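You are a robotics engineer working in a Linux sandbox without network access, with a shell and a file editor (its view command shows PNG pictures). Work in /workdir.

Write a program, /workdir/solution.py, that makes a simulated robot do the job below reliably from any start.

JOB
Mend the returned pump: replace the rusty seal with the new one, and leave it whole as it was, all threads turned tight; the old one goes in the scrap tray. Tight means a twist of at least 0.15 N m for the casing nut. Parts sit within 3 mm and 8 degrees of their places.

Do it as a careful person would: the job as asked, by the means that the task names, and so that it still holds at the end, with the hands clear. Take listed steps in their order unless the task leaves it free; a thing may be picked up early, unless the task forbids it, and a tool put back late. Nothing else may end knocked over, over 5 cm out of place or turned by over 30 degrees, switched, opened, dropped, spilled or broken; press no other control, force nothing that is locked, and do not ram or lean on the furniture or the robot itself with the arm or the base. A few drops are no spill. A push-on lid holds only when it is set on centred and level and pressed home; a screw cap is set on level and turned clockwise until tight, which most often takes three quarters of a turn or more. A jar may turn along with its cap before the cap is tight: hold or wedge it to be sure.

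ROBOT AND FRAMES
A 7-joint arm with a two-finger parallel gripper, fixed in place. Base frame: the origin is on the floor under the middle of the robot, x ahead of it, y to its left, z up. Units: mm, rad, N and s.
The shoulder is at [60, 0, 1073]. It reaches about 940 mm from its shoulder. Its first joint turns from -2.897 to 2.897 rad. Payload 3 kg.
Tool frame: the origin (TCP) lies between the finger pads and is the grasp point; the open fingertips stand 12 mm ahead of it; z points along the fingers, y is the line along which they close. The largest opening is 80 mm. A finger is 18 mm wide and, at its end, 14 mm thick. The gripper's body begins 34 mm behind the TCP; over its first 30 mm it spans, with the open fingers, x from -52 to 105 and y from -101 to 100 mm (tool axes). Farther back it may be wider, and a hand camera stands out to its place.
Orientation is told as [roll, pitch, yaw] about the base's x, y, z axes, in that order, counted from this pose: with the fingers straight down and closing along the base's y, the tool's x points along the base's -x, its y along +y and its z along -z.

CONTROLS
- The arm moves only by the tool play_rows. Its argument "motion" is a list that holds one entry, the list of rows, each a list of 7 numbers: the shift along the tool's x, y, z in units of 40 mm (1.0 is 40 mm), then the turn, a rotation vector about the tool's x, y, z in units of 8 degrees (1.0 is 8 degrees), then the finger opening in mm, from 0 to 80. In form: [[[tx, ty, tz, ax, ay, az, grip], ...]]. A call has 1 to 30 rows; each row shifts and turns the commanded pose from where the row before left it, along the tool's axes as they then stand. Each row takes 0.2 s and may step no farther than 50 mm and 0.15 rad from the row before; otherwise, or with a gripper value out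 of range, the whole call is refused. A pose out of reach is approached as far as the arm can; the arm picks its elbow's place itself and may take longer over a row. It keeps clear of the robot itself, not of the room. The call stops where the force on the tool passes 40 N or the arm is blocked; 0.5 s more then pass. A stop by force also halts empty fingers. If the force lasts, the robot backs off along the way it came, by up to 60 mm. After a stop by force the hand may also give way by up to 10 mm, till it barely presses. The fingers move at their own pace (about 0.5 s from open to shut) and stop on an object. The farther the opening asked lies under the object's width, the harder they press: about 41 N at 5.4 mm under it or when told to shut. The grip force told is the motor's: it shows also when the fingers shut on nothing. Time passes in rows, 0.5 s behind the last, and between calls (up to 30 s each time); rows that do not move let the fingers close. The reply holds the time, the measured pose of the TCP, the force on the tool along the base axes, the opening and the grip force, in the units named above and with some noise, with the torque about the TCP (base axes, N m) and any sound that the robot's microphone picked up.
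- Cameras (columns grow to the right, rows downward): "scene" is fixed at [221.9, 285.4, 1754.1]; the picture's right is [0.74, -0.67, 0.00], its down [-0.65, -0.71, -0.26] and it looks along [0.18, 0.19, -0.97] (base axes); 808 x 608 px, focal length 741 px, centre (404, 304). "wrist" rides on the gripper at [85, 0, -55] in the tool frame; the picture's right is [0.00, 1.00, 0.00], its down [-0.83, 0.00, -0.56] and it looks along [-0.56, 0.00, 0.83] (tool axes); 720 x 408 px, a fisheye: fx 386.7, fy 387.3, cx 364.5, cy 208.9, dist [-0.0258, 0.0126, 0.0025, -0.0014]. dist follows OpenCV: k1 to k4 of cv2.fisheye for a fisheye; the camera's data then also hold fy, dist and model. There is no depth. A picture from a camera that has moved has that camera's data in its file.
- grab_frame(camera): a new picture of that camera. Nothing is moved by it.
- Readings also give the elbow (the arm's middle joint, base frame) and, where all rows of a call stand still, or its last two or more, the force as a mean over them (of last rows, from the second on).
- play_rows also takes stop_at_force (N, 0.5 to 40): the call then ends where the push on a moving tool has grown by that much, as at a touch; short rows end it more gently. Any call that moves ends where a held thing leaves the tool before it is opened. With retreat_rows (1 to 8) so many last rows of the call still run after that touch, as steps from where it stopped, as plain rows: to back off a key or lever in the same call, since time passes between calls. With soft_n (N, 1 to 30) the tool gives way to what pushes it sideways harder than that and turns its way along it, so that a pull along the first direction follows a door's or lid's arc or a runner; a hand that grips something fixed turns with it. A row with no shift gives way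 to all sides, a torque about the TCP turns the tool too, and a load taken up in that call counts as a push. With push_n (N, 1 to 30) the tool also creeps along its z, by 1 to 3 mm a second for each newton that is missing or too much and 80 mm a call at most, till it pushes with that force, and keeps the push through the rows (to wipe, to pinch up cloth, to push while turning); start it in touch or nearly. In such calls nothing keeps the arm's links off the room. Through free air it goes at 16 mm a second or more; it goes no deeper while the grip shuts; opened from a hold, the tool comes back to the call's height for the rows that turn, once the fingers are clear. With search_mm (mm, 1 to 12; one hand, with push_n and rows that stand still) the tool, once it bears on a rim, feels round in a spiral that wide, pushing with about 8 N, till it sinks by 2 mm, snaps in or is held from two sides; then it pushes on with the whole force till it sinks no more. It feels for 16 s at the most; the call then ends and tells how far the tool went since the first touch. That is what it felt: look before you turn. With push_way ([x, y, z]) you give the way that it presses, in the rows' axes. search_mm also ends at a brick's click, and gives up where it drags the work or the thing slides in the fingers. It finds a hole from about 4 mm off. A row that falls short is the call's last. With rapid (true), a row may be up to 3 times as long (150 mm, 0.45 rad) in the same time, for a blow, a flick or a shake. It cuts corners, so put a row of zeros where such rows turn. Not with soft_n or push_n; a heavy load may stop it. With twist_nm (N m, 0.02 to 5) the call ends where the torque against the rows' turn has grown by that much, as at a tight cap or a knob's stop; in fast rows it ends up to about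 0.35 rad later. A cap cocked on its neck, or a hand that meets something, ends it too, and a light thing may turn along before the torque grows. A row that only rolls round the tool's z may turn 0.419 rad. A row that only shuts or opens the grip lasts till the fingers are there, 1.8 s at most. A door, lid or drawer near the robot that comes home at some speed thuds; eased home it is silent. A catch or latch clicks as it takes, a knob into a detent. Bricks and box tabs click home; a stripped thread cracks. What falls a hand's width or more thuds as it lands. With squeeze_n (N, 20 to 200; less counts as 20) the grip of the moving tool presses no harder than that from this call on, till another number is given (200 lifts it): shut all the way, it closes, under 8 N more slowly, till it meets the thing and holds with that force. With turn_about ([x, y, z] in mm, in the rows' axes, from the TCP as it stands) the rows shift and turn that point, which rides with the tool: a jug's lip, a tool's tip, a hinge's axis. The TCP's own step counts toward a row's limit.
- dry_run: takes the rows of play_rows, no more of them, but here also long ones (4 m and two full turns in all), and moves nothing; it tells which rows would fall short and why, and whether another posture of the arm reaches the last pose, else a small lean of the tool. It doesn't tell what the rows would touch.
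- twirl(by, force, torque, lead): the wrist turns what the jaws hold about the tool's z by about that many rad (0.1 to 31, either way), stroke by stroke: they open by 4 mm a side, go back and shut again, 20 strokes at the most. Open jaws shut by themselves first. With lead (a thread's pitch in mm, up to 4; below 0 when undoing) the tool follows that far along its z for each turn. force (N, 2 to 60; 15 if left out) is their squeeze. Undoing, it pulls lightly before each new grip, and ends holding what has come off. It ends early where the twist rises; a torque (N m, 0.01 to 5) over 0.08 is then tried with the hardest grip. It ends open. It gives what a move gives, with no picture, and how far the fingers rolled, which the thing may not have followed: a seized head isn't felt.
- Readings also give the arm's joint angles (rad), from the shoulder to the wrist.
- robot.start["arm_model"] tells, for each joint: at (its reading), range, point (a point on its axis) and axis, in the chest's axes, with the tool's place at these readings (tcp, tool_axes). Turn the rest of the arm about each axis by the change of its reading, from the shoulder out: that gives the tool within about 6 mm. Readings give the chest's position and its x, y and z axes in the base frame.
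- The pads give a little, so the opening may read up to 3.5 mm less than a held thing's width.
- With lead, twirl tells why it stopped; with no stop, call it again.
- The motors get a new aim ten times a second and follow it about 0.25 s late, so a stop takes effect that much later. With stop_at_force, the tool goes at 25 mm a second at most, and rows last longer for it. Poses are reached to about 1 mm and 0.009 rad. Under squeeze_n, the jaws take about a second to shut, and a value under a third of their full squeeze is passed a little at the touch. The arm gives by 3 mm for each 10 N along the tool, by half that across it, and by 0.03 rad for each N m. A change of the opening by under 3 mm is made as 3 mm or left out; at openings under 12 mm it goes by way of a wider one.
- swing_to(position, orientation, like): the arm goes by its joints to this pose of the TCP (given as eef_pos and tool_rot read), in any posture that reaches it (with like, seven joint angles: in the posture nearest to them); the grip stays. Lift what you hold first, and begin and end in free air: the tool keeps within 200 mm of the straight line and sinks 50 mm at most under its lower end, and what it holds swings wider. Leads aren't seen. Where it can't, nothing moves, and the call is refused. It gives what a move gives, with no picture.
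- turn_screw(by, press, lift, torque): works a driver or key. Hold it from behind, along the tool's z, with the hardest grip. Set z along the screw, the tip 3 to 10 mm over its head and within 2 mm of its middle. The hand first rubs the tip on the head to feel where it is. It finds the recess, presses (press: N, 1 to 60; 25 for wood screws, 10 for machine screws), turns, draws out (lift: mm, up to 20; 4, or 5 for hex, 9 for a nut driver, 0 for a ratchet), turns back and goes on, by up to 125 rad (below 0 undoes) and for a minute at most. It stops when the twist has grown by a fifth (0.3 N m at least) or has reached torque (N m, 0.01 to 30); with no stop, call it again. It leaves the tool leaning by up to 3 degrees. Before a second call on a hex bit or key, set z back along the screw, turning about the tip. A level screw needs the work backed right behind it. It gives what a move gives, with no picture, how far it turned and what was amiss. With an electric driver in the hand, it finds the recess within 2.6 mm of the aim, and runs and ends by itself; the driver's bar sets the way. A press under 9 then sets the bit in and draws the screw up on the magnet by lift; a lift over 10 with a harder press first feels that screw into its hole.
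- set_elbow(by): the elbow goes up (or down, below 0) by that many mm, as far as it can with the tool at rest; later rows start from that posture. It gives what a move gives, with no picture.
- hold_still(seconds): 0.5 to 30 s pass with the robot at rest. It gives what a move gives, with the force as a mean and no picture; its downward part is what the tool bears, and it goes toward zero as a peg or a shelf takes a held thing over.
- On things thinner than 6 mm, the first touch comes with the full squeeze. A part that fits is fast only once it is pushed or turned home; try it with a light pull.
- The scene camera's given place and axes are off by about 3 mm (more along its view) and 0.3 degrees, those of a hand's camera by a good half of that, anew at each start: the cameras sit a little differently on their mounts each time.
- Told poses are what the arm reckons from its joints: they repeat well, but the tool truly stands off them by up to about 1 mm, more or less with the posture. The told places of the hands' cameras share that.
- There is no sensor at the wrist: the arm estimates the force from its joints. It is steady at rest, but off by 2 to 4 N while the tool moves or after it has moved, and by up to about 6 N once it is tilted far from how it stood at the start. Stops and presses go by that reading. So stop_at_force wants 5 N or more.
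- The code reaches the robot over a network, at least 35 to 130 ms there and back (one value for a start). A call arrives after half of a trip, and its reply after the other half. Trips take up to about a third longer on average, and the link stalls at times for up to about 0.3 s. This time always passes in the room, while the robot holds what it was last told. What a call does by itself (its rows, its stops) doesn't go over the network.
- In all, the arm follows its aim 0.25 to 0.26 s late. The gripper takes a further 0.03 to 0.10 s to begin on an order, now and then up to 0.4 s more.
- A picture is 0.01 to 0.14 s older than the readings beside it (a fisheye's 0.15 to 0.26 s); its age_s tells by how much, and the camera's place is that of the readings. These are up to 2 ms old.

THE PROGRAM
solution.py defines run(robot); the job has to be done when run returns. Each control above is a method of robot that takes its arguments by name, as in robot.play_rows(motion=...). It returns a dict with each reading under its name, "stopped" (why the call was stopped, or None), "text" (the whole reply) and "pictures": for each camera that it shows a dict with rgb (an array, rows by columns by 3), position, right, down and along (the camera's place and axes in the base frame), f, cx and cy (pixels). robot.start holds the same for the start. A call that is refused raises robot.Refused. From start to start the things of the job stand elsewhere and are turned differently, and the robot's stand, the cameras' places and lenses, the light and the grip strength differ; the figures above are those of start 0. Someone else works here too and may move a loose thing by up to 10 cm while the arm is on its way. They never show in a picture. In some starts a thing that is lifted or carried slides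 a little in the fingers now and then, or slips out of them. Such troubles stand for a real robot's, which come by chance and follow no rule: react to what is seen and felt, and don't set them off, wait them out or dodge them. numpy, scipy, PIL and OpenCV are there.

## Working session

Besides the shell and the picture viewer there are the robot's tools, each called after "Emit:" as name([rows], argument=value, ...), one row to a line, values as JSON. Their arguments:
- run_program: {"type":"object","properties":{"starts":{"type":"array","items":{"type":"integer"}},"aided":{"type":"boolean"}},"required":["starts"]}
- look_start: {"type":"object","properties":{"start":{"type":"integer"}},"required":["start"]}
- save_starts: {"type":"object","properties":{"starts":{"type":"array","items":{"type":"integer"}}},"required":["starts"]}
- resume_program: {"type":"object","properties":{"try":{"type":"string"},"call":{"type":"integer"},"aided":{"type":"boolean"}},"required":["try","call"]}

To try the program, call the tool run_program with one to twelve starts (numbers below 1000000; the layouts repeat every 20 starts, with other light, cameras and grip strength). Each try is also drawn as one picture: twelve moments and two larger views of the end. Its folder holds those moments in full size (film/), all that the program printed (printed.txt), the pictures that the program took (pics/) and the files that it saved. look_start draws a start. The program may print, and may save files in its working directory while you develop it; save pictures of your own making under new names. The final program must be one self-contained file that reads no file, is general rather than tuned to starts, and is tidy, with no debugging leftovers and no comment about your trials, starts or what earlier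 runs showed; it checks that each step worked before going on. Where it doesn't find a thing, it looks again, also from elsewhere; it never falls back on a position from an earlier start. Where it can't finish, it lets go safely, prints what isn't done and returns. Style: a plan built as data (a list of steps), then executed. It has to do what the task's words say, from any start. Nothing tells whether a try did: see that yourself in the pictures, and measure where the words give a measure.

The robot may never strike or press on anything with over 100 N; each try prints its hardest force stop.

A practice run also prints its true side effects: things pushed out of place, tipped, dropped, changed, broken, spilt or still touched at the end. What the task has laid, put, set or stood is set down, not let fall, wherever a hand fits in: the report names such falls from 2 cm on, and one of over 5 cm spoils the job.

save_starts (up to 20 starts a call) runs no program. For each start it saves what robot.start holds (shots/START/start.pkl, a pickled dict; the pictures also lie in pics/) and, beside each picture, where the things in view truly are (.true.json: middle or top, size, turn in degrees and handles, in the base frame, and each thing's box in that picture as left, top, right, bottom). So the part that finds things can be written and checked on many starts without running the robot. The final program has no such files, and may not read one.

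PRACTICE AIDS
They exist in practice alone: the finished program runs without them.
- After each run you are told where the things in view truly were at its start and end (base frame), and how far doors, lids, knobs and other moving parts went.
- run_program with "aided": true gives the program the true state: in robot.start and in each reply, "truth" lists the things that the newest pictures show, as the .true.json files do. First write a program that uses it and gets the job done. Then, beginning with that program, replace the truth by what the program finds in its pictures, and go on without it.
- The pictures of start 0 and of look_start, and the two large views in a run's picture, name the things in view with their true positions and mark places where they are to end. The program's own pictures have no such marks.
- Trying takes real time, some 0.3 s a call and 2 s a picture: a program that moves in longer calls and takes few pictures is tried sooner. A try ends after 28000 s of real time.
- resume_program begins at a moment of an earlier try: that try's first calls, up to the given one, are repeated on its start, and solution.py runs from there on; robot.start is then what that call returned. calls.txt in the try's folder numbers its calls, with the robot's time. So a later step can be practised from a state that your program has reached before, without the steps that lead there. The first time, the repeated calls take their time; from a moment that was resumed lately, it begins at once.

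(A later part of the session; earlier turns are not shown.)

```bash
cd /workdir && cat dev/src/e_arm.py && sed -n 1,300p dev/src/f_job.py
```

```text
# ---------------------------------------------------------------------- arm

SHIFT_UNIT, TURN_UNIT, SHUT = 40.0, np.radians(8.0), 0.0
GIVE = 0.3


class Arm:
    """Moves, grips and pictures. aim is the commanded pose, from which all rows count."""

    def __init__(self, robot):
        self.robot, self.state = robot, robot.start
        self.opening = float(np.clip(robot.start["grip_width"], 0.0, 80.0))
        self.least_width = None
        self.aim, self.mount = self.pose, np.zeros(6)

    @property
    def pose(self):
        return Pose(np.array(self.state["eef_pos"], float),
                    Rotation.from_euler("xyz", self.state["tool_rot"]).as_matrix() @ FINGERS_DOWN)

    @property
    def wrist(self):
        return self.state["joint angles"][6]

    @property
    def width(self):
        return self.state["grip_width"]

    @property
    def lifting_force(self):
        return self.state["force"][2]

    def call(self, control, **arguments):
        """Run a control; tells whether it ran to its end."""
        self.state = getattr(self.robot, control)(**arguments)
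        if self.state["stopped"] or control == "twirl" or "push_n" in arguments:
            self.aim = self.pose
        if self.least_width is not None and self.width < self.least_width:
            self.least_width, self.aim = None, self.pose
            raise Dropped("the part slipped out of the fingers")
        return not self.state["stopped"]

    def play(self, rows, **options):
        for first in range(0, len(rows), 30):
            some = np.array(rows[first:first + 30], float)
            for row in some:
                self.aim = self.aim @ Pose(row[:3] * SHIFT_UNIT, turn(row[3:6] * TURN_UNIT))
            self.opening = some[-1, 6]
            if not self.call("play_rows", motion=[some.tolist()], **options):
                return False
        return True

    def rows_to(self, target, step=45.0):
        """Rows along a straight line; the hand turns the way that the wrist's range allows."""
        start = self.aim
        shift = target.p - start.p
        sweep = nearest_angle(bearing(target.p - SHOULDER) - bearing(start.p - SHOULDER), 0.0)
        yaw = nearest_angle(hand_yaw(target) - hand_yaw(start), 0.0)
        if abs(yaw) > 0.3:
            yaw = nearest_angle(yaw, self.wrist + sweep - WRIST_MIDDLE)
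        lean = turn_of(start.R.T @ spin(-yaw) @ target.R)
        count = int(max(np.linalg.norm(shift) / step, np.hypot(yaw, 1.2 * np.linalg.norm(lean)) / 0.13)) + 1
        frames = [spin(yaw * share) @ start.R @ turn(lean * share) for share in np.linspace(0, 1, count + 1)]
        return [[*(before.T @ shift / count / SHIFT_UNIT), *(turn_of(before.T @ after) / TURN_UNIT), self.opening]
                for before, after in zip(frames, frames[1:])]

    def go(self, target, step=45.0, **options):
        """A move through free air, where the measured pose also tells something about the aim."""
        free = self.play(self.rows_to(target, step), **options)
        shift, twist = self.pose.p - self.aim.p, turn_of(self.pose.R @ self.aim.R.T)
        share = 1.0 if np.linalg.norm(shift) > 2.5 or np.linalg.norm(twist) > 0.02 else 0.3
        self.aim = Pose(self.aim.p + share * shift, turn(share * twist) @ self.aim.R)
        return free

    def reach(self, target, within=2.5, step=45.0, **options):
        """Go to a pose, and correct what is left over."""
        for _ in range(3):
            free = self.go(target, step, **options)
            miss = np.linalg.norm(self.pose.p - target.p)
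            if free and miss < within:
                return
        if not free or miss > 4.0:
            raise Trouble("the hand did not get to its place")

    def rise(self, z):
        if self.pose.p[2] < z - 5:
            self.reach(Pose(at_height(self.aim.p, z), self.aim.R), within=20.0)

    def travel(self, target, height):
        """Go up to a safe height, across, and down to the target."""
        if apart(self.pose.p, target.p) > 8 or np.linalg.norm(turn_of(self.pose.R.T @ target.R)) > 0.1:
            self.rise(height)
            if target.p[2] < height - 5:
                self.reach(Pose(at_height(target.p, height), target.R), within=8.0)
        self.reach(target)

    def nudge(self, down, step=2.0, **options):
        """Shift the commanded pose straight down, whatever load the arm is under."""
        count = int(abs(down) / step) + 1
        shift = self.aim.R.T @ UP * -down / count / SHIFT_UNIT
        return self.play([[*shift, 0, 0, 0, self.opening]] * count, **options)

    def still(self, opening):
        return [[0, 0, 0, 0, 0, 0, opening]]

    def roll(self, angle, opening, rate=0.41):
        count = int(abs(angle) / rate) + 1
        return [[0, 0, 0, 0, 0, angle / count / TURN_UNIT, opening]] * count

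    def jaws(self, opening):
        self.least_width = None
        if opening != self.opening:
            self.play(self.still(opening))

    def grip(self, width):
        """Shut the jaws on a part of this width; from now on its loss is noticed."""
        self.jaws(SHUT)
        if not width - 4.5 < self.width < width + 2.0:
            raise Trouble(f"the jaws shut to {self.width:.1f} mm instead of {width:.0f} mm")
        self.least_width = self.width - 5.0

    def look(self, camera="wrist"):
        self.call("hold_still", seconds=0.5)
        picture = self.robot.grab_frame(camera=camera)["pictures"][camera]
        return Shot(picture, self.mount, self.pose, self.width) if camera == "wrist" else Shot(picture)


# ------------------------------------------------------------------ looking

CRUISE, CRUISE_WITH_COVER, OVERLOOK = BENCH + 200, BENCH + 235, BENCH + 330


class Lookout:
    """What is known of the bench, and the ways to learn it."""

    def __init__(self, robot):
        self.robot, self.arm = robot, Arm(robot)
        self.pump = self.tray = self.bench = self.held = None
        self.parts = {part.name: part for part in [
            *(Part(f"nut {k + 1}", NUT, stud=k) for k in range(3)),
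            Part("cover", COVER), Part("clip", CLIP), Part("impeller", IMPELLER),
            Part("rusty seal", OLD_SEAL), Part("new seal", NEW_SEAL, "lost")]}

    @property
    def level(self):
        return self.pump.p[2]

    @property
    def cruise(self):
        return CRUISE_WITH_COVER if self.held is not None and self.held.kind is COVER else CRUISE

    def placed(self, place, without=None):
        return [part for part in self.parts.values() if part.place == place and part is not without]

    def room(self, without=None):
        return Room(self.bench, self.pump, self.tray, self.placed("bench", without))

    def floor_at(self, spot):
        """The point under a spot on which a loose part rests."""
        on_plate, in_tray = over(self.pump, np.add(PLATE_SIZE, 8), spot), over(self.tray, TRAY_SIZE, spot)
        return at_height(spot, self.level + (PLATE_TOP if on_plate else TRAY_FLOOR if in_tray else 0.0))

    def stud_yaw(self, offset):
        """Of the hand's yaws that stand at an offset to a stud, the easiest for the wrist."""
        return min((self.pump.yaw + bearing(way) + offset for way in STUD_WAYS),
                   key=lambda yaw: wrist_strain(self.pump.p, yaw + 0.5))

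    def overlook(self, point, yaw, height=OVERLOOK):
        self.arm.travel(viewing(at_height(point, BENCH), yaw, height), height)
        return self.arm.look()

    def pump_model(self):
        model = list(BODY)
        for part in self.placed("pump"):
            model += raised(part.kind.model, part.kind.seat, *part.seat(Pose(np.zeros(3))).p[:2])
        return model

    def measure_pump(self, shot):
        model, play = self.pump_model(), (1.5, 1.5, 0, 0, 0, 0.03)
        pose, met = fit([shot], model, self.pump, play, reaches=(6, 4, 3, 2, 1.5, 1.5))
        if met < 0.25:
            turned = [Pose(self.pump.p, spin(yaw) @ self.pump.R) for yaw in np.arange(-0.3, 0.31, 0.02)]
            pose, _ = best_placed([shot], model, self.pump,
                                  [other for pose in turned for other in slid_about(pose, X, Y, 4, 1)])
            pose, met = fit([shot], model, pose, play)
            if met < 0.25:
                raise Trouble("the pump does not look as it should")
        self.pump = pose

    def look_at_pump(self, yaw):
        self.arm.travel(hand_pose(at_height(self.pump.p, self.cruise), yaw), self.cruise)
        shot = self.arm.look()
        self.measure_pump(shot)
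        return shot

    def height_on_pump(self, part, shot):
        """How far over its seat a part sits on its shaft or stud, or None if it is not there."""
        seat, model = part.seat(self.pump), part.kind.model
        shot.in_front = [([drum for drum in self.pump_model() if drum.top > part.kind.seat + 20], self.pump)]
        pose, _ = best_placed([shot], model, seat, [seat.shifted(lift * UP) for lift in np.arange(-1, 36, 0.3)])
        pose, met = fit([shot], model, pose, (0.3, 0.3, 1.0, 0, 0, 0))
        return pose.p[2] - seat.p[2] if met > 0.35 else None

    def sight_pump(self):
        """Candidates for the pump from one picture after another."""
        yield from pumps_in(Shot(self.robot.start["pictures"]["scene"]))
        for sweep in (0.0, 0.6, 1.1, -0.6):
            yield from pumps_in(self.overlook(SHOULDER + 480 * heading(sweep), sweep, BENCH + 450))
            yield from pumps_in(self.arm.look("scene"))

    def survey(self):
        """Find the pump, set the hand's camera right on it, map the bench and find the tray and the new seal."""
        for sighting in self.sight_pump():
            ahead = bearing(sighting.p - SHOULDER)
            far = [self.overlook(sighting.p, ahead)]
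            near = [pose for pose in pumps_in(far[0]) if apart(pose.p, sighting.p) < 60]
            if near:
                break
        else:
            raise Trouble("the pump is nowhere to be seen")
        far += [self.overlook(near[0].p + 110 * heading(ahead + way), ahead + yaw)
                for way, yaw in ((1.6, -1.4), (3.1, 0.0), (-1.6, 1.6))]
        close = []
        for yaw, aside, height in ((2.9, 0, 210), (1.5, 60, 225), (1.5, -60, 225), (0.0, 0, 210), (-1.5, 0, 210)):
            point = at_height(near[0].p, BENCH + height) + aside * heading(ahead + yaw + np.pi / 2)
            self.arm.travel(hand_pose(point, ahead + yaw), CRUISE)
            close.append(self.arm.look())
        model = self.pump_model()
        pose, _ = best_placed(close, model, near[0], slid_about(near[0], X, Y, 6, 1))
        pose, met = fit(close + far, model, pose, (3, 3, 2, 0, 0, 0.05), mount=self.arm.mount,
                        reaches=(9, 7, 5, 4, 3, 2, 1.5, 1.5, 1.5))
        if met < 0.35:
            raise Trouble("the pump's outline does not fit the pictures")
        self.pump, self.bench = square_to_plate(pose, far), BenchMap(pose.p)
        for shot in far + [Shot(self.robot.start["pictures"]["scene"])]:
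            self.bench.add(shot)
        self.find_tray(far)
        self.bench.bare |= self.bench.inside(self.tray, np.add(TRAY_SIZE, 30))
        self.find(self.parts["new seal"], far)

    def lookouts(self, near, shots=()):
        """Pictures of the bench, from near a point at first and then from all around the pump."""
        yield from shots
        if near is not None:
            for yaw in (0.0, 1.5):
                yield self.overlook(near, bearing(near - SHOULDER) + yaw)
        ahead = bearing(self.pump.p - SHOULDER)
        for way, yaw in ((1.6, 0.0), (3.1, 1.5), (-1.6, 0.0), (-1.6, -1.3), (0.0, 1.5), (1.6, 1.5)):
            point = self.pump.p + (190 if way else 120) * heading(ahead + way)
            yield self.overlook(point, bearing(point - SHOULDER) + yaw)
            yield self.arm.look("scene")

    def find_tray(self, shots=()):
        for shot in self.lookouts(None if self.tray is None else self.tray.p, shots):
            tray = tray_in(shot)
            if tray is not None and apart(tray.p, self.pump.p) < 480:
                self.tray = tray
                return shot
        raise Trouble("the scrap tray is nowhere to be seen")

    def find(self, part, shots=()):
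        """Search for a part, beginning where it was last."""
        kind, last = part.kind, None if part.pose is None else part.middle
        part.place = "lost"
        if last is not None and apart(last, part.seat(self.pump).p) < 10:
            if self.height_on_pump(part, self.look_at_pump(self.stud_yaw(np.pi))) is not None:
                part.place = "pump"
                return
        room, tried = self.room(), []
        others = [other for other in self.placed("bench") + self.placed("tray")]
        for shot in self.lookouts(last, shots):
            shot.in_front = [(PUMP_BULK, self.pump)]
            for colour in kind.colours:
                spots = shot.blobs(colour, self.level + 0.6 * kind.height, *kind.area)
                for spot in sorted(spots, key=lambda spot: apart(spot, self.pump.p if last is None else last)):
                    known = any(apart(spot, other.middle) < other.kind.radius for other in others
                                if other.kind.radius > 0.7 * kind.radius)
                    if known or room.from_edge[self.bench.cells(spot)] < 6 or apart(spot, self.pump.p) < 50:
                        continue
                    if all(apart(spot, other) > 12 for other in tried):
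                        tried.append(spot)
                        if self.identify(part, spot, room):
                            return
        raise Trouble(f"the {part.name} is nowhere to be seen")

    def close_views(self, spot, room):
        """Two pictures of a spot, from as near as there is room and from different sides."""
        shots, into_pump = [], self.pump.inverse()
        for lift, yaw in product((65, 110, 160, 210), sorted(YAWS, key=lambda yaw: wrist_strain(spot, yaw))):
            hand = hand_pose(spot + lift * UP, yaw)
            eye = into_pump.carry(hand.carry((85.0, 0.0, -55.0)))
            if (all(abs(nearest_angle(yaw - hand_yaw(shot.hand), 0.0)) > 1.0 for shot in shots)
                    and room.gap_of_hand(hand, 80.0) > 8 and not hidden(PUMP_BULK, eye, into_pump.carry([spot]))[0]):
                self.arm.travel(hand, CRUISE)
                self.arm.jaws(80.0)
                shots.append(self.arm.look())
                shots[-1].in_front = [(PUMP_BULK, self.pump)]
                if len(shots) == 2:
                    break
        return shots

    def identify(self, part, spot, room):
        """Look whether a part lies near a spot, and which way up."""
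        shots = self.close_views(at_height(spot, self.level + part.kind.height), room)
        pose, met = lying_pose(shots, part.kind, self.floor_at(spot))
        if met > 0.36:
            part.place, part.pose = "bench", pose
        return met > 0.36


def square_to_plate(pump, shots):
    """The pump's pose, turned by whole studs so that its axes are those of its base plate."""
    def bench_in_corners(pose):
        corners = pose.carry([[(x, y, PLATE_TOP) for x, y in product((-58, -50, 50, 58), repeat=2)]])
        return sum(np.sum(shot.sample(shot.masks["bench"], corners) & shot.shows(corners)) for shot in shots)
    return min((Pose(pump.p, spin(bearing(way)) @ pump.R) for way in STUD_WAYS), key=bench_in_corners)


def lying_pose(shots, kind, spot):
    """Of the ways in which a part can rest near a spot, the one that the pictures show, and the share of edges met."""
    large = kind is COVER
    soft = [shot.softened(3.0 if large else 1.5) for shot in shots]
    found = []
    for tilt, roll in kind.rests:
        flat = tilt in (0.0, np.pi)
        guesses = []
        for yaw in (YAWS if not flat else YAWS[:8] if large else YAWS[:1]):
            pose = kind.resting(spin(yaw) @ turn(tilt * Y) @ spin(roll), spot)
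            guesses.append(best_placed(soft, kind.model, pose, slid_about(pose, X, Y, *((40, 2.5) if large else (14, 1)))))
        lean = 0.15 if large and tilt else 0.03
        for pose, _ in sorted(guesses, key=lambda guess: -guess[1])[:3]:
            pose, met = fit(shots, kind.model, pose, (3, 3, 20 * lean, lean, lean, 0.15),
                            reaches=(7, 5, 4, 3, 2, 1.5, 1.5, 1.5))
            found.append((best_placed(shots, kind.model, pose, [pose])[1], pose, met))
    return max(found, key=lambda entry: entry[0])[1:]


# ----------------------------------------------------------------- handling

PICK_TILTS = (0.0, -0.2, 0.2, -0.35, 0.35, -0.5, 0.55, -0.6, 0.7, 0.85, 1.0)


class Handler(Lookout):
    """Takes parts from the bench and sets them down."""

    def grasp_for(self, part):
        """The hand pose and the width at which to take a part from the bench.
        An upright part is taken with the least lean, any other so that it can be turned upright."""
        kind, pose, room = part.kind, part.pose, self.room(without=part)
        points, upright = pose.carry(kind.points), pose.tilt < 0.2
        if 0.2 < pose.tilt < np.pi - 0.2:
            yaws = bearing(pose.axis) + np.array([0.0, np.pi])
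        else:
            yaws = (pose.yaw if kind is COVER else self.stud_yaw(np.pi)) + YAWS
        options = []
        for (height, width), tilt in product(kind.holds[:1] if upright else kind.holds, PICK_TILTS):
            for index, yaw in enumerate(yaws):
                hand = hand_pose(pose.carry(height * UP), yaw, tilt)
                hand = hand.shifted(-PAD * hand.axis)
                needed = max(points[:, 2].min() - hand_floor(hand), 0.0)
                for lift in (needed, needed + 3.5):
                    lifted = hand.shifted(lift * UP)
                    gap = room.gap_of_hand(lifted, opening_for(width))
                    if lift < 9 and gap > 4 and not fouls(lifted, opening_for(width), points):
                        if upright:
                            cost = 150 * abs(tilt) + (12 * (index % 8 > 0) if kind is COVER else 0.05 * index)
                        else:
                            cost = landing(kind, lifted.inverse() @ pose)[0] + wrist_strain(hand.p, yaw)
                        options.append((cost + 2 * lift - min(gap, 18), lifted, width))
                        break
        if not options:
            raise Trouble(f"there is no room for the hand at the {part.name}")
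        return min(options, key=lambda option: option[0])[1:]

    def examine(self, part):
        """Measure an upright part from just above the place where it should be; tells whether it is there."""
        kind, (hand, width) = part.kind, self.grasp_for(part)
        self.arm.travel(hand.shifted(60 * UP), self.cruise)
        self.arm.jaws(opening_for(width))
        shots = [self.arm.look()]
        shots[0].in_front = [(PUMP_BULK, self.pump)]
        pose, _ = best_placed(shots, kind.model, part.pose, slid_about(part.pose, X, Y, 10, 0.7))
        pose, met = fit(shots, kind.model, pose, (2, 2, 0.3, 0, 0, 0.1 * (kind is COVER)))
        if met > 0.36:
            part.pose = pose
        return met > 0.36

    def measure_held(self, shot):
        """Check that the held part still sits in the hand as it was taken, and refine its place there."""
        part, hand = self.held, shot.hand
        model, taken, twist = part.kind.model, hand @ part.pose, 0.03 * (part.kind is COVER)
        pad = hand.carry(PAD * UP)
        tipped = [Pose(pad + frame @ (taken.p - pad), frame @ taken.R)
                  for frame in (turn(hand.R[:, 1] * angle) for angle in np.arange(-0.24, 0.25, 0.04))]
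        slid, _ = best_placed([shot], model, taken,
                              [other for pose in tipped for other in slid_about(pose, hand.R[:, 0], hand.axis, 7, 0.5)])
        _, slid_met = fit([shot], model, slid, (1.5, 1, 1.5, 0, 0.05, twist), hand.R)
        pose, met = fit([shot], model, taken, (0.7, 1, 0.2, 0, 0.003, twist), hand.R)
        if met < max(0.15, 0.65 * slid_met):
            raise Trouble(f"the {part.name} has shifted in the fingers")
        part.pose = hand.inverse() @ pose
        shot.in_front = [(model, pose)]

    def take(self, part, pose, width):
        self.arm.grip(width)
        self.held, part.place, part.pose = part, "hand", self.arm.pose.inverse() @ pose

    def release(self, place):
        part, self.held = self.held, None
        part.place, part.pose = place, self.arm.pose @ part.pose
        self.arm.jaws(opening_for(self.arm.width + 1.0))

    def come_down(self, target, gaps):
        """Approach slowly from above, in stages."""
        for gap in gaps:
            if not self.arm.go(target.shifted(gap * UP), step=12.0 if gap > 5 else 3.0, stop_at_force=10):
                if self.arm.pose.p[2] > target.p[2] + gap + 1.5:
                    raise Trouble("the hand touched something on its way down")

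    def pick_up(self, part):
        if part.pose.tilt < 0.2 and not self.examine(part):
            self.find(part)
        hand, width = self.grasp_for(part)
        part.place = "lost"
        self.arm.travel(hand.shifted(60 * UP), self.cruise)
```

```bash
cd /workdir && sed -n 300,600p dev/src/f_job.py; cat dev/src/g_plan.py dev/wrap.py dev/sh.sh dev/build.py
```

```text
        self.arm.travel(hand.shifted(60 * UP), self.cruise)
        self.arm.jaws(opening_for(width))
        self.come_down(hand, (22, 7, 0))
        self.take(part, part.pose, width)
        self.arm.reach(self.arm.aim.shifted(25 * UP), within=5.0)

    def fetch(self, part):
        """Get a part upright into the upright hand, setting it down and taking it anew as often as that needs.
        Tells whether it is in the hand; a lost part may also turn up on the pump."""
        for _ in range(16):
            if part.place == "lost":
                self.find(part)
            elif part.place == "bench":
                self.pick_up(part)
            elif part.place == "hand" and part.pose.tilt < np.pi - 0.08:
                self.park()
            else:
                return part.place == "hand"
        raise Trouble(f"the {part.name} cannot be set upright")

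    def free_spots(self, part):
        """Places on the bench near the pump that leave room around a part and its neighbours, the best first."""
        kind, room, points = part.kind, self.room(), self.bench.points
        from_pump, from_shoulder = self.bench.distances(self.pump.p), self.bench.distances(SHOULDER)
        lack = (np.maximum(kind.radius + 45 - room.gap(points), 0) + np.maximum(kind.radius + 80 - room.from_edge, 0)
                + np.maximum(kind.radius + 140 - from_pump, 0) + np.maximum(abs(from_shoulder - 540) - 170, 0))
        for other in self.placed("bench"):
            if COVER in (kind, other.kind):
                lack += np.maximum(150 - self.bench.distances(other.middle), 0)
        cost = np.where(over(self.tray, TRAY_SIZE, points), np.inf, from_pump + 8 * lack)[::3, ::3]
        return [at_height(point, self.level) for point in points[::3, ::3].reshape(-1, 3)[cost.argsort(axis=None)[:300]]]

    def set_down(self, spots):
        """Put the held part on the first of these spots at which the hand has room."""
        arm, part, room = self.arm, self.held, self.room()
        _, rest, fall = landing(part.kind, part.pose)
        start, opening = hand_yaw(arm.aim), opening_for(arm.width + 1.0)
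        for spot in spots:
            hands = [Pose(spot, spin(start + yaw)) @ rest for yaw in YAWS]
            gaps = np.array([room.gap_of_hand(hand, opening) for hand in hands])
            if gaps.max() > 8:
                break
        else:
            raise Trouble(f"there is no room to put the {part.name} down")
        hand = hands[int(np.argmax(np.minimum(gaps, 22) - np.abs(np.pi - np.abs(YAWS - np.pi))))]
        arm.travel(hand.shifted(40 * UP), self.cruise)
        self.come_down(hand, (14,))
        for _ in range(4):
            before = arm.pose.p[2]
            arm.go(hand.shifted(-4 * UP * (fall < 0.5)), step=1.3, stop_at_force=6)
            if arm.pose.p[2] < hand.p[2] + 1.5 or arm.pose.p[2] > before - 0.6:
                break
        self.release("bench")
        if part.pose.tilt < 0.1 and fall < 2.0:
            part.pose = Pose(at_height(part.pose.p, spot[2]), spin(part.pose.yaw))
        else:
            part.place = "lost"
        arm.reach(arm.aim.shifted((part.kind.height + 25) * UP), within=8.0)

    def park(self):
        self.set_down(self.free_spots(self.held))


# ------------------------------------------------------------------- repair

FINGERTIP = 12.3
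PITCH, THREAD, STROKE, TIGHT = 1.0, 6.0, 4.7, 0.18
WRIST_HIGH, WRIST_LOW = 1.5, -3.1
PROBES = [np.zeros(3), *(0.8 * heading(k * np.pi / 3) for k in (0, 2, 4, 1, 3, 5))]


class Job(Handler):
    """The steps of the repair. Each goes by where its part is, so that it can be tried again after a mishap."""

    def take_off(self, part):
        """Take a part off the pump and lay it aside."""
        if part.place == "lost":
            self.find(part)
        if part.place == "pump":
            self.unscrew(part) if part.kind is NUT else self.pull_off(part)
        if part.place == "hand":
            self.park()

    def scrap(self, part):
        """Take a part off the pump and put it into the tray."""
        if part.place == "lost":
            self.find(part)
        if part.place == "pump":
            self.pull_off(part)
        elif part.place == "bench" and not over(self.tray, TRAY_SIZE, part.middle):
            self.pick_up(part)
        if part.place == "hand":
            self.find_tray()
            self.set_down([self.tray.carry((x, y, 0)) + (self.level - BENCH + TRAY_FLOOR) * UP
                           for x, y in product((0, 15, -15, 30, -30), (0, 12, -12))])
        self.find_tray()
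        if not over(self.tray, np.subtract(TRAY_SIZE, 15), part.middle):
            raise Trouble(f"the {part.name} is not in the tray")
        part.place = "tray"

    def pull_off(self, part):
        kind, arm = part.kind, self.arm
        yaw = self.stud_yaw(0.0 if kind is COVER else np.pi)
        self.look_at_pump(yaw)
        arm.jaws(opening_for(kind.width + 2.0 * (kind is IMPELLER)))
        seat = part.seat(self.pump)
        hand = hand_pose(seat.p + kind.grip * UP, nearest_angle(self.pump.yaw, yaw, np.pi / 3))
        arm.reach(at_least(hand, self.level + STUD_TIP + 22))
        self.come_down(hand, (18, 6, 0))
        self.take(part, seat, kind.width)
        arm.nudge(-14.0, step=2.0)
        if not arm.go(Pose(at_height(hand.p, self.cruise), hand.R), step=10.0):
            raise Trouble(f"the {part.name} does not come off")

    def hand_for(self, pose, yaw):
        """The hand pose, at about this yaw, that gives the held part a pose."""
        held, upright = self.held.pose, hand_pose(pose.p, yaw).R
        if self.held.kind is COVER:
            return min((Pose(pose.p, spin(bearing(way)) @ pose.R) @ held.inverse() for way in STUD_WAYS),
                       key=lambda hand: abs(nearest_angle(hand_yaw(hand) - yaw, 0.0)))
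        frame = swing_between(upright @ held.axis, pose.axis) @ upright
        return Pose(pose.p - frame @ held.p, frame)

    def line_up(self, part, yaw, entry):
        """Bring the held part over its seat and measure both; returns the hand's pose at the seat."""
        arm = self.arm
        above = self.hand_for(part.seat(self.pump), yaw)
        arm.travel(Pose(at_height(above.p, self.cruise), above.R), self.cruise)
        arm.reach(at_least(above.shifted((entry + 25) * UP), self.level + STUD_TIP + 30))
        shot = arm.look()
        self.measure_held(shot)
        if part.kind is not COVER:
            self.measure_pump(shot)
        seat = part.seat(self.pump)
        if part.kind is NUT:
            stud = seat.shifted(-NUT.seat * UP)
            stud, _ = best_placed([shot], STUD, stud, slid_about(stud, X, Y, 2.5, 0.25))
            stud, met = fit([shot], STUD, stud, (1, 1, 0, 0, 0, 0), reaches=(2, 1.5, 1.5))
            seat = stud.shifted(NUT.seat * UP) if met > 0.4 else seat
        return self.hand_for(seat, yaw)

    def thread(self, hand, entry):
        """Feel the held part onto the tip of its shaft or studs, which it meets entry mm over the hand's goal."""
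        self.come_down(hand, (entry + 16, entry + 8))
        for offset in PROBES:
            self.come_down(hand.shifted(offset), (entry + 3,))
            if self.push_to(hand.p[2] + entry - 5.0, 10.0) < 2.0:
                return
            self.arm.nudge(-3.5, step=4.0)
        raise Trouble(f"the {self.held.name} does not go on")

    def push_to(self, z, force):
        """Push down until the hand is at this height or bears this force; returns what is left to go."""
        arm, idle = self.arm, self.arm.lifting_force
        arm.nudge(arm.pose.p[2] - z, step=1.3, stop_at_force=force)
        for _ in range(12):
            left, spare = arm.pose.p[2] - z, force - (arm.lifting_force - idle)
            if left < 0.6 or spare < 3:
                break
            arm.nudge(min(left + 0.5, GIVE * spare), step=1.5)
        left = arm.pose.p[2] - z
        arm.nudge(arm.aim.p[2] - arm.pose.p[2], step=3.0)
        return left

    def press_home(self, part, force):
        """Press on a fitted part with the fingertips; tells by how much it stands too high."""
        arm = self.arm
        top = part.seat(self.pump).p + (part.kind.height + FINGERTIP) * UP
        hand = hand_pose(top, self.stud_yaw(np.pi))
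        arm.travel(at_least(hand, self.level + SHAFT_TIP + 28), self.cruise)
        arm.jaws(13.0 if part.kind is not CLIP else 4.0)
        self.come_down(hand, (8,))
        return self.push_to(top[2] - 1.5, force) - 1.5

    def fit_on_shaft(self, part):
        kind = part.kind
        force = 16.0 if kind is IMPELLER else 30.0
        if self.fetch(part):
            entry = SHAFT_TIP - kind.seat
            hand = self.line_up(part, self.stud_yaw(np.pi), entry)
            self.thread(hand, entry)
            self.push_to(max(hand.p[2], self.level + STUD_TIP - 42), force)
            self.release("pump")
        if self.press_home(part, force) > 1.4:
            raise Trouble(f"the {part.name} is not home")
        self.arm.rise(self.cruise)

    def fit_cover(self, part):
        yaw = self.stud_yaw(0.0)
        if part.place == "bench":
            self.look_at_pump(yaw)
        if self.fetch(part):
            entry = STUD_TIP - COVER.seat - 38
            hand = self.line_up(part, yaw, entry)
            self.thread(hand, entry)
            if self.push_to(hand.p[2] - 1.0, 18.0) > 2.5:
                raise Trouble("the cover does not go down over the studs")
            self.release("pump")
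        self.check_seated(part, self.look_at_pump(yaw))

    def check_seated(self, part, shot):
        height = self.height_on_pump(part, shot)
        if height is None or height > 1.6:
            raise Trouble(f"the {part.name} does not sit on its seat")

    def wind_wrist(self, angle):
        self.arm.play(self.arm.roll(angle - self.arm.wrist, self.arm.opening))

    def stroke(self, point, angle):
        """Centre the open hand on a nut, turn the nut once, let go and turn back."""
        arm, opening = self.arm, opening_for(NUT.width)
        rows = (arm.rows_to(hand_pose(point, hand_yaw(arm.aim))) + arm.still(SHUT) + arm.roll(angle, SHUT)
                + arm.still(opening) + arm.roll(-angle, opening))
        if not arm.play(rows):
            raise Trouble("the hand was stopped while it turned a nut")

    def comes_free(self):
        """Pull lightly at the gripped nut, and leave it lifted if it follows."""
        before = self.arm.pose.p[2]
        self.arm.nudge(-3.0, step=3.5)
        if self.arm.pose.p[2] - before > 1.7:
            return True
        self.arm.nudge(3.0, step=3.5)
        return False

    def straddle(self, part, wrist):
        """Bring the open fingers down around a nut with the wrist wound; returns the nut's height over its seat."""
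        arm = self.arm
        height = self.height_on_pump(part, self.look_at_pump(bearing(self.pump.p - SHOULDER) - wrist))
        if height is None:
            raise Trouble(f"the {part.name} is not on its stud")
        grip = part.seat(self.pump).p + (NUT.grip + height) * UP
        arm.jaws(opening_for(NUT.width))
        arm.reach(hand_pose(at_height(grip, self.cruise), hand_yaw(arm.aim)))
        self.wind_wrist(wrist)
        self.come_down(hand_pose(grip, hand_yaw(arm.aim)), (22, 8, 0))
        return max(height, 0.0)

    def unscrew(self, part):
        arm, opening = self.arm, opening_for(NUT.width)
        height = self.straddle(part, WRIST_HIGH)
        seat, rise = part.seat(self.pump), PITCH * STROKE / (2 * np.pi)
        while height + rise < THREAD:
            self.stroke(seat.p + (NUT.grip + height + rise / 2) * UP, -STROKE)
            height += rise
        for _ in range(8):
            arm.go(hand_pose(seat.p + (NUT.grip + THREAD) * UP, hand_yaw(arm.aim)))
            arm.jaws(SHUT)
            arm.play(arm.roll(-STROKE, SHUT))
            held = arm.pose.inverse() @ seat.shifted(THREAD * UP)
            if self.comes_free():
                self.take(part, arm.pose @ held, NUT.width)
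                arm.go(arm.aim.shifted(16 * UP), step=4.0)
                return
            arm.play(arm.still(opening) + arm.roll(STROKE, opening))
        raise Trouble(f"the {part.name} does not come off")

    def screw_on(self, part):
        arm = self.arm
        if self.fetch(part):
            entry = STUD_TIP - NUT.seat
            hand = self.line_up(part, bearing(self.pump.p - SHOULDER) - WRIST_LOW, entry)
            self.thread(hand, entry)
            self.push_to(hand.p[2] + THREAD - 1.0, 7.0)
            self.release("pump")
            self.wind_wrist(WRIST_LOW)
            grip, height = at_height(arm.aim.p, self.level + NUT.seat + NUT.grip), THREAD
        else:
            height = self.straddle(part, WRIST_LOW)
            grip = part.seat(self.pump).p + NUT.grip * UP
        while height > -0.5:
            height -= PITCH * STROKE / (2 * np.pi)
            self.stroke(grip + max(height, 0.0) * UP, STROKE)
        if all(arm.call("twirl", by=4.0, lead=PITCH, force=30, torque=TIGHT) for _ in range(2)):
            raise Trouble(f"the {part.name} does not get tight")
        self.check_seated(part, self.look_at_pump(bearing(self.pump.p - SHOULDER) - WRIST_LOW))

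    def recover(self):
        """After a mishap, note what the hand has lost, get it into free air and lay aside what it holds."""
        arm = self.arm
        if self.held is not None and arm.least_width is None:
            part, self.held = self.held, None
            part.place, part.pose = "lost", arm.pose @ part.pose
        if self.held is None and arm.opening < arm.width:
            arm.jaws(opening_for(arm.width))
        arm.rise(self.cruise)
        if self.held is not None:
            self.park()

    def withdraw(self):
        self.arm.rise(OVERLOOK)


def at_least(pose, z):
    return Pose(at_height(pose.p, max(pose.p[2], z)), pose.R)


# --------------------------------------------------------------------- plan

NUTS = ("nut 1", "nut 2", "nut 3")
PLAN = [
    ("survey",),
    *(("take_off", part) for part in (*NUTS, "cover", "clip", "impeller")),
    ("scrap", "rusty seal"),
    *(("fit_on_shaft", part) for part in ("new seal", "impeller", "clip")),
    ("fit_cover", "cover"),
    *(("screw_on", nut) for nut in NUTS),
    ("withdraw",),
]
ATTEMPTS = 6


def carry_out(job, step):
    """Try a step until it works; tells whether it did."""
    action, *names = step
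    for attempt in range(ATTEMPTS):
        try:
            if attempt:
                job.recover()
            getattr(job, action)(*(job.parts[name] for name in names))
            return True
        except (Trouble, job.robot.Refused) as trouble:
            print(f"{' '.join(step)}: {trouble}")
    return False


def run(robot):
    job = Job(robot)
    for index, step in enumerate(PLAN):
        if not carry_out(job, step):
            print("Not done:", "; ".join(" ".join(step) for step in PLAN[index:]))
            return
    print("The pump has its new seal and is closed tight.")


# ===================== development harness (not part of the final program)
import pickle as _pk, time as _time, copy as _copy, traceback as _tb
_LOG = open("log.txt", "w")
_S = dict(n=0, truth=None, shots=[], job=None, t0=_time.time())
_NAMES = {"nut": "casing nut", "cover": "casing cover", "clip": "impeller clip", "impeller": "vaned impeller"}
def _log(*a): _LOG.write(" ".join(str(x) for x in a) + "\n"); _LOG.flush()
def _r(v, d=1): return str(np.round(np.asarray(v, float), d).tolist()).replace(" ", "")
def _tr(names):
    return " ".join(f"{t['name']}:{_r(t['centre'],0)}/y{t['yaw']:.0f}/t{t.get('tilt')}" for t in (_S['truth'] or []) if t['name'] in names).replace(".0", "")
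def _tname(part): return _NAMES.get(part.name.split()[0], part.name)
class _Spy:
    def __init__(s, robot): s._r = robot; s.start = robot.start; s.Refused = robot.Refused; _S['truth'] = robot.start.get('truth')
    def __getattr__(s, name):
        def call(**kw):
            r = getattr(s._r, name)(**kw); _S['n'] += 1
            if r.get('truth'): _S['truth'] = r['truth']
            if name == 'grab_frame': return r
            opts = {k: v for k, v in kw.items() if k != 'motion'}
            extra = [l for l in r['text'].split('\n') if any(w in l for w in ('heard', 'went', 'twist', 'fingers', 'short'))]
            if name != 'hold_still':
                _log(f"  #{_S['n']} {'rows%d' % len(kw['motion'][0]) if 'motion' in kw else name} {opts or ''} t{r['t']} p{_r(r['eef_pos'])} a{_r(np.array(r['eef_pos'])-_S['job'].arm.aim.p)} r{_r(r['tool_rot'],3)} F{_r(r['force'])} m{r['moment'][2]} w{r['grip_width']}/{r['grip_force']} q{_r(np.array(r['joint angles'])[[0,2,6]],2)} e{r['elbow'][2]:.0f}",
                     ('STOP ' + r['stopped'][:70 if 'limit' not in r['stopped'] else 300]) if r['stopped'] else '', extra or '')
            return r
        return call
_look = Arm.look
def _look2(self, camera="wrist"):
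    s = _look(self, camera); s.n = _S['n']; job = _S['job']
    _S['shots'].append(dict(n=s.n, camera=camera, meta={k: v for k, v in s.picture.items() if k != 'rgb'}, p=self.pose.p, R=self.pose.R, grip=self.width, truth=_S['truth'], step=_S.get('step'),
        mount=self.mount.copy(), pump=None if job.pump is None else (job.pump.p, job.pump.R), parts={k: (p.place, None if p.pose is None else (p.pose.p, p.pose.R)) for k, p in job.parts.items()}))
    return s
Arm.look = _look2
_fit = fit
def fit(shots, model, pose, play, *a, **k):
    out, met = _fit(shots, model, pose, play, *a, **k)
    _log(f"  FIT {_tb.extract_stack()[-2].name} pics{[getattr(s,'n',0) for s in shots]} p{_r(out.p,2)} d{_r(out.p-pose.p,2)} yaw{np.degrees(out.yaw):.2f} tilt{np.degrees(out.tilt):.1f} met{met:.2f}", _r(k['mount'], 4) if 'mount' in k else '')
    return out, met
def _trace(name):
    f = getattr(Job, name)
    def g(self, *a, **k):
        part = next((x for x in a if isinstance(x, Part)), self.held)
        res = None
        try:
            res = f(self, *a, **k); return res
        finally:
            if part is not None: _log(f" <{name}{'=%.2f' % res if isinstance(res, (float, bool, np.bool_)) else ''} {part.name} {part.place} {'' if part.pose is None else _r(part.pose.p,2)+' tilt%.1f'%np.degrees(np.pi-part.pose.tilt if part.place=='hand' else part.pose.tilt)} | {_tr((_tname(part),'returned pump'))}")
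    setattr(Job, name, g)
for _n in ('examine', 'identify', 'measure_held', 'take', 'release', 'press_home', 'line_up', 'height_on_pump'): _trace(_n)
_carry = carry_out
def carry_out(job, step):
    _S['job'] = job; _S['step'] = step
    _log(f"STEP {step} call {_S['n']} real {_time.time()-_S['t0']:.0f}")
    _S.setdefault('states', {})[_S['n']] = _copy.deepcopy(dict(step=step, pump=job.pump and (job.pump.p, job.pump.R), tray=job.tray and (job.tray.p, job.tray.R), mount=job.arm.mount, opening=job.arm.opening, least=job.arm.least_width,
        held=job.held and job.held.name, bench=job.bench and (job.bench.points[120, 120], np.packbits(job.bench.bare)), parts={k: (p.place, None if p.pose is None else (p.pose.p, p.pose.R)) for k, p in job.parts.items()}))
    try: return _carry(job, step)
    finally: _pk.dump(dict(shots=_S['shots'], states=_S['states']), open("meta.pkl", "wb"))
_print = print
def print(*a): _log("PRINT", *a); _print(*a)
_run = run
def _restore(job, st):
    job.pump = st['pump'] and Pose(*st['pump']); job.tray = st['tray'] and Pose(*st['tray']); job.arm.mount[:] = st['mount']; job.arm.opening = st['opening']; job.arm.least_width = st['least']
    if st['bench']:
        job.bench = BenchMap(st['bench'][0]); job.bench.bare = np.unpackbits(st['bench'][1]).reshape(job.bench.bare.shape).astype(bool)
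    for k, (place, pose) in st['parts'].items(): job.parts[k].place, job.parts[k].pose = place, pose and Pose(*pose)
    job.held = st['held'] and job.parts[st['held']]
def run(robot):
    robot = _Spy(robot)
    try:
        if RESUME is None:
            if LAST is not None: del PLAN[LAST:]
            return _run(robot)
        import base64, zlib
        n, st = _pk.loads(zlib.decompress(base64.b64decode(RESUME))); _S['n'] = n
        job = Job(robot); _restore(job, st); _S['job'] = job
        if 'experiment' in globals(): return experiment(job)
        for step in PLAN[PLAN.index(st['step']):LAST]:
            if not carry_out(job, step): print("Not done", step); return
    finally:
        _log("END", _S['n'], f"real {_time.time()-_S['t0']:.0f}", _tr(('casing nut', 'casing cover', 'impeller clip', 'vaned impeller', 'new seal', 'rusty seal', 'returned pump', 'scrap tray')))
        _pk.dump(dict(shots=_S['shots'], states=_S.get('states')), open("meta.pkl", "wb"))
#!/bin/bash
# sh.sh run from-pattern [lines]
awk -v p="$2" 'index($0,p){f=1} f' /workdir/runs/$1/log.txt | head -${3:-60} | sed -e "s/{'stop_at_force': \([0-9.]*\)}/S\1/" -e 's/STOP stopped in row \([0-9]*\): the force on the tool changed by as much as was.*/STOP\1/' -e 's/ returned pump:[^ ]*//' -e 's/ q\[[^]]*\]//' -e 's/ t[0-9.]* p/ p/' | cut -c1-${4:-170}
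"""build.py [final | last=N | resume=runs/X@call | extra=file]"""
import sys, glob, pickle, base64, zlib, ast
o=dict(a.split('=') if '=' in a else (a,1) for a in sys.argv[1:])
src=''.join(open(f).read() for f in sorted(glob.glob('/workdir/dev/src/*.py')))
if 'final' not in o:
    res=None
    if 'resume' in o:
        d,n=o['resume'].split('@'); st=pickle.load(open(f'/workdir/{d}/meta.pkl','rb'))['states']
        res=base64.b64encode(zlib.compress(pickle.dumps((int(n),st[int(n)])))).decode()
    src+=open('/workdir/dev/wrap.py').read()+f"\nRESUME={res!r}\nLAST={o.get('last')}\n"
    if 'extra' in o: src+=open(o['extra']).read()
ast.parse(src); open('/workdir/solution.py','w').write(src); print(len(src.split('\n')),'lines')
```

```bash
cd /workdir && python3 dev/build.py && python3 -m pyflakes solution.py 2>&1 | head; ls runs | tail -12
```

```text
1511 lines
python3.13: No module named pyflakes
023_start0
023_start15
023_start17
023_start6
024_start0
024_start15
024_start17
024_start19
024_start2
024_start6
024_start8
024_start9
```

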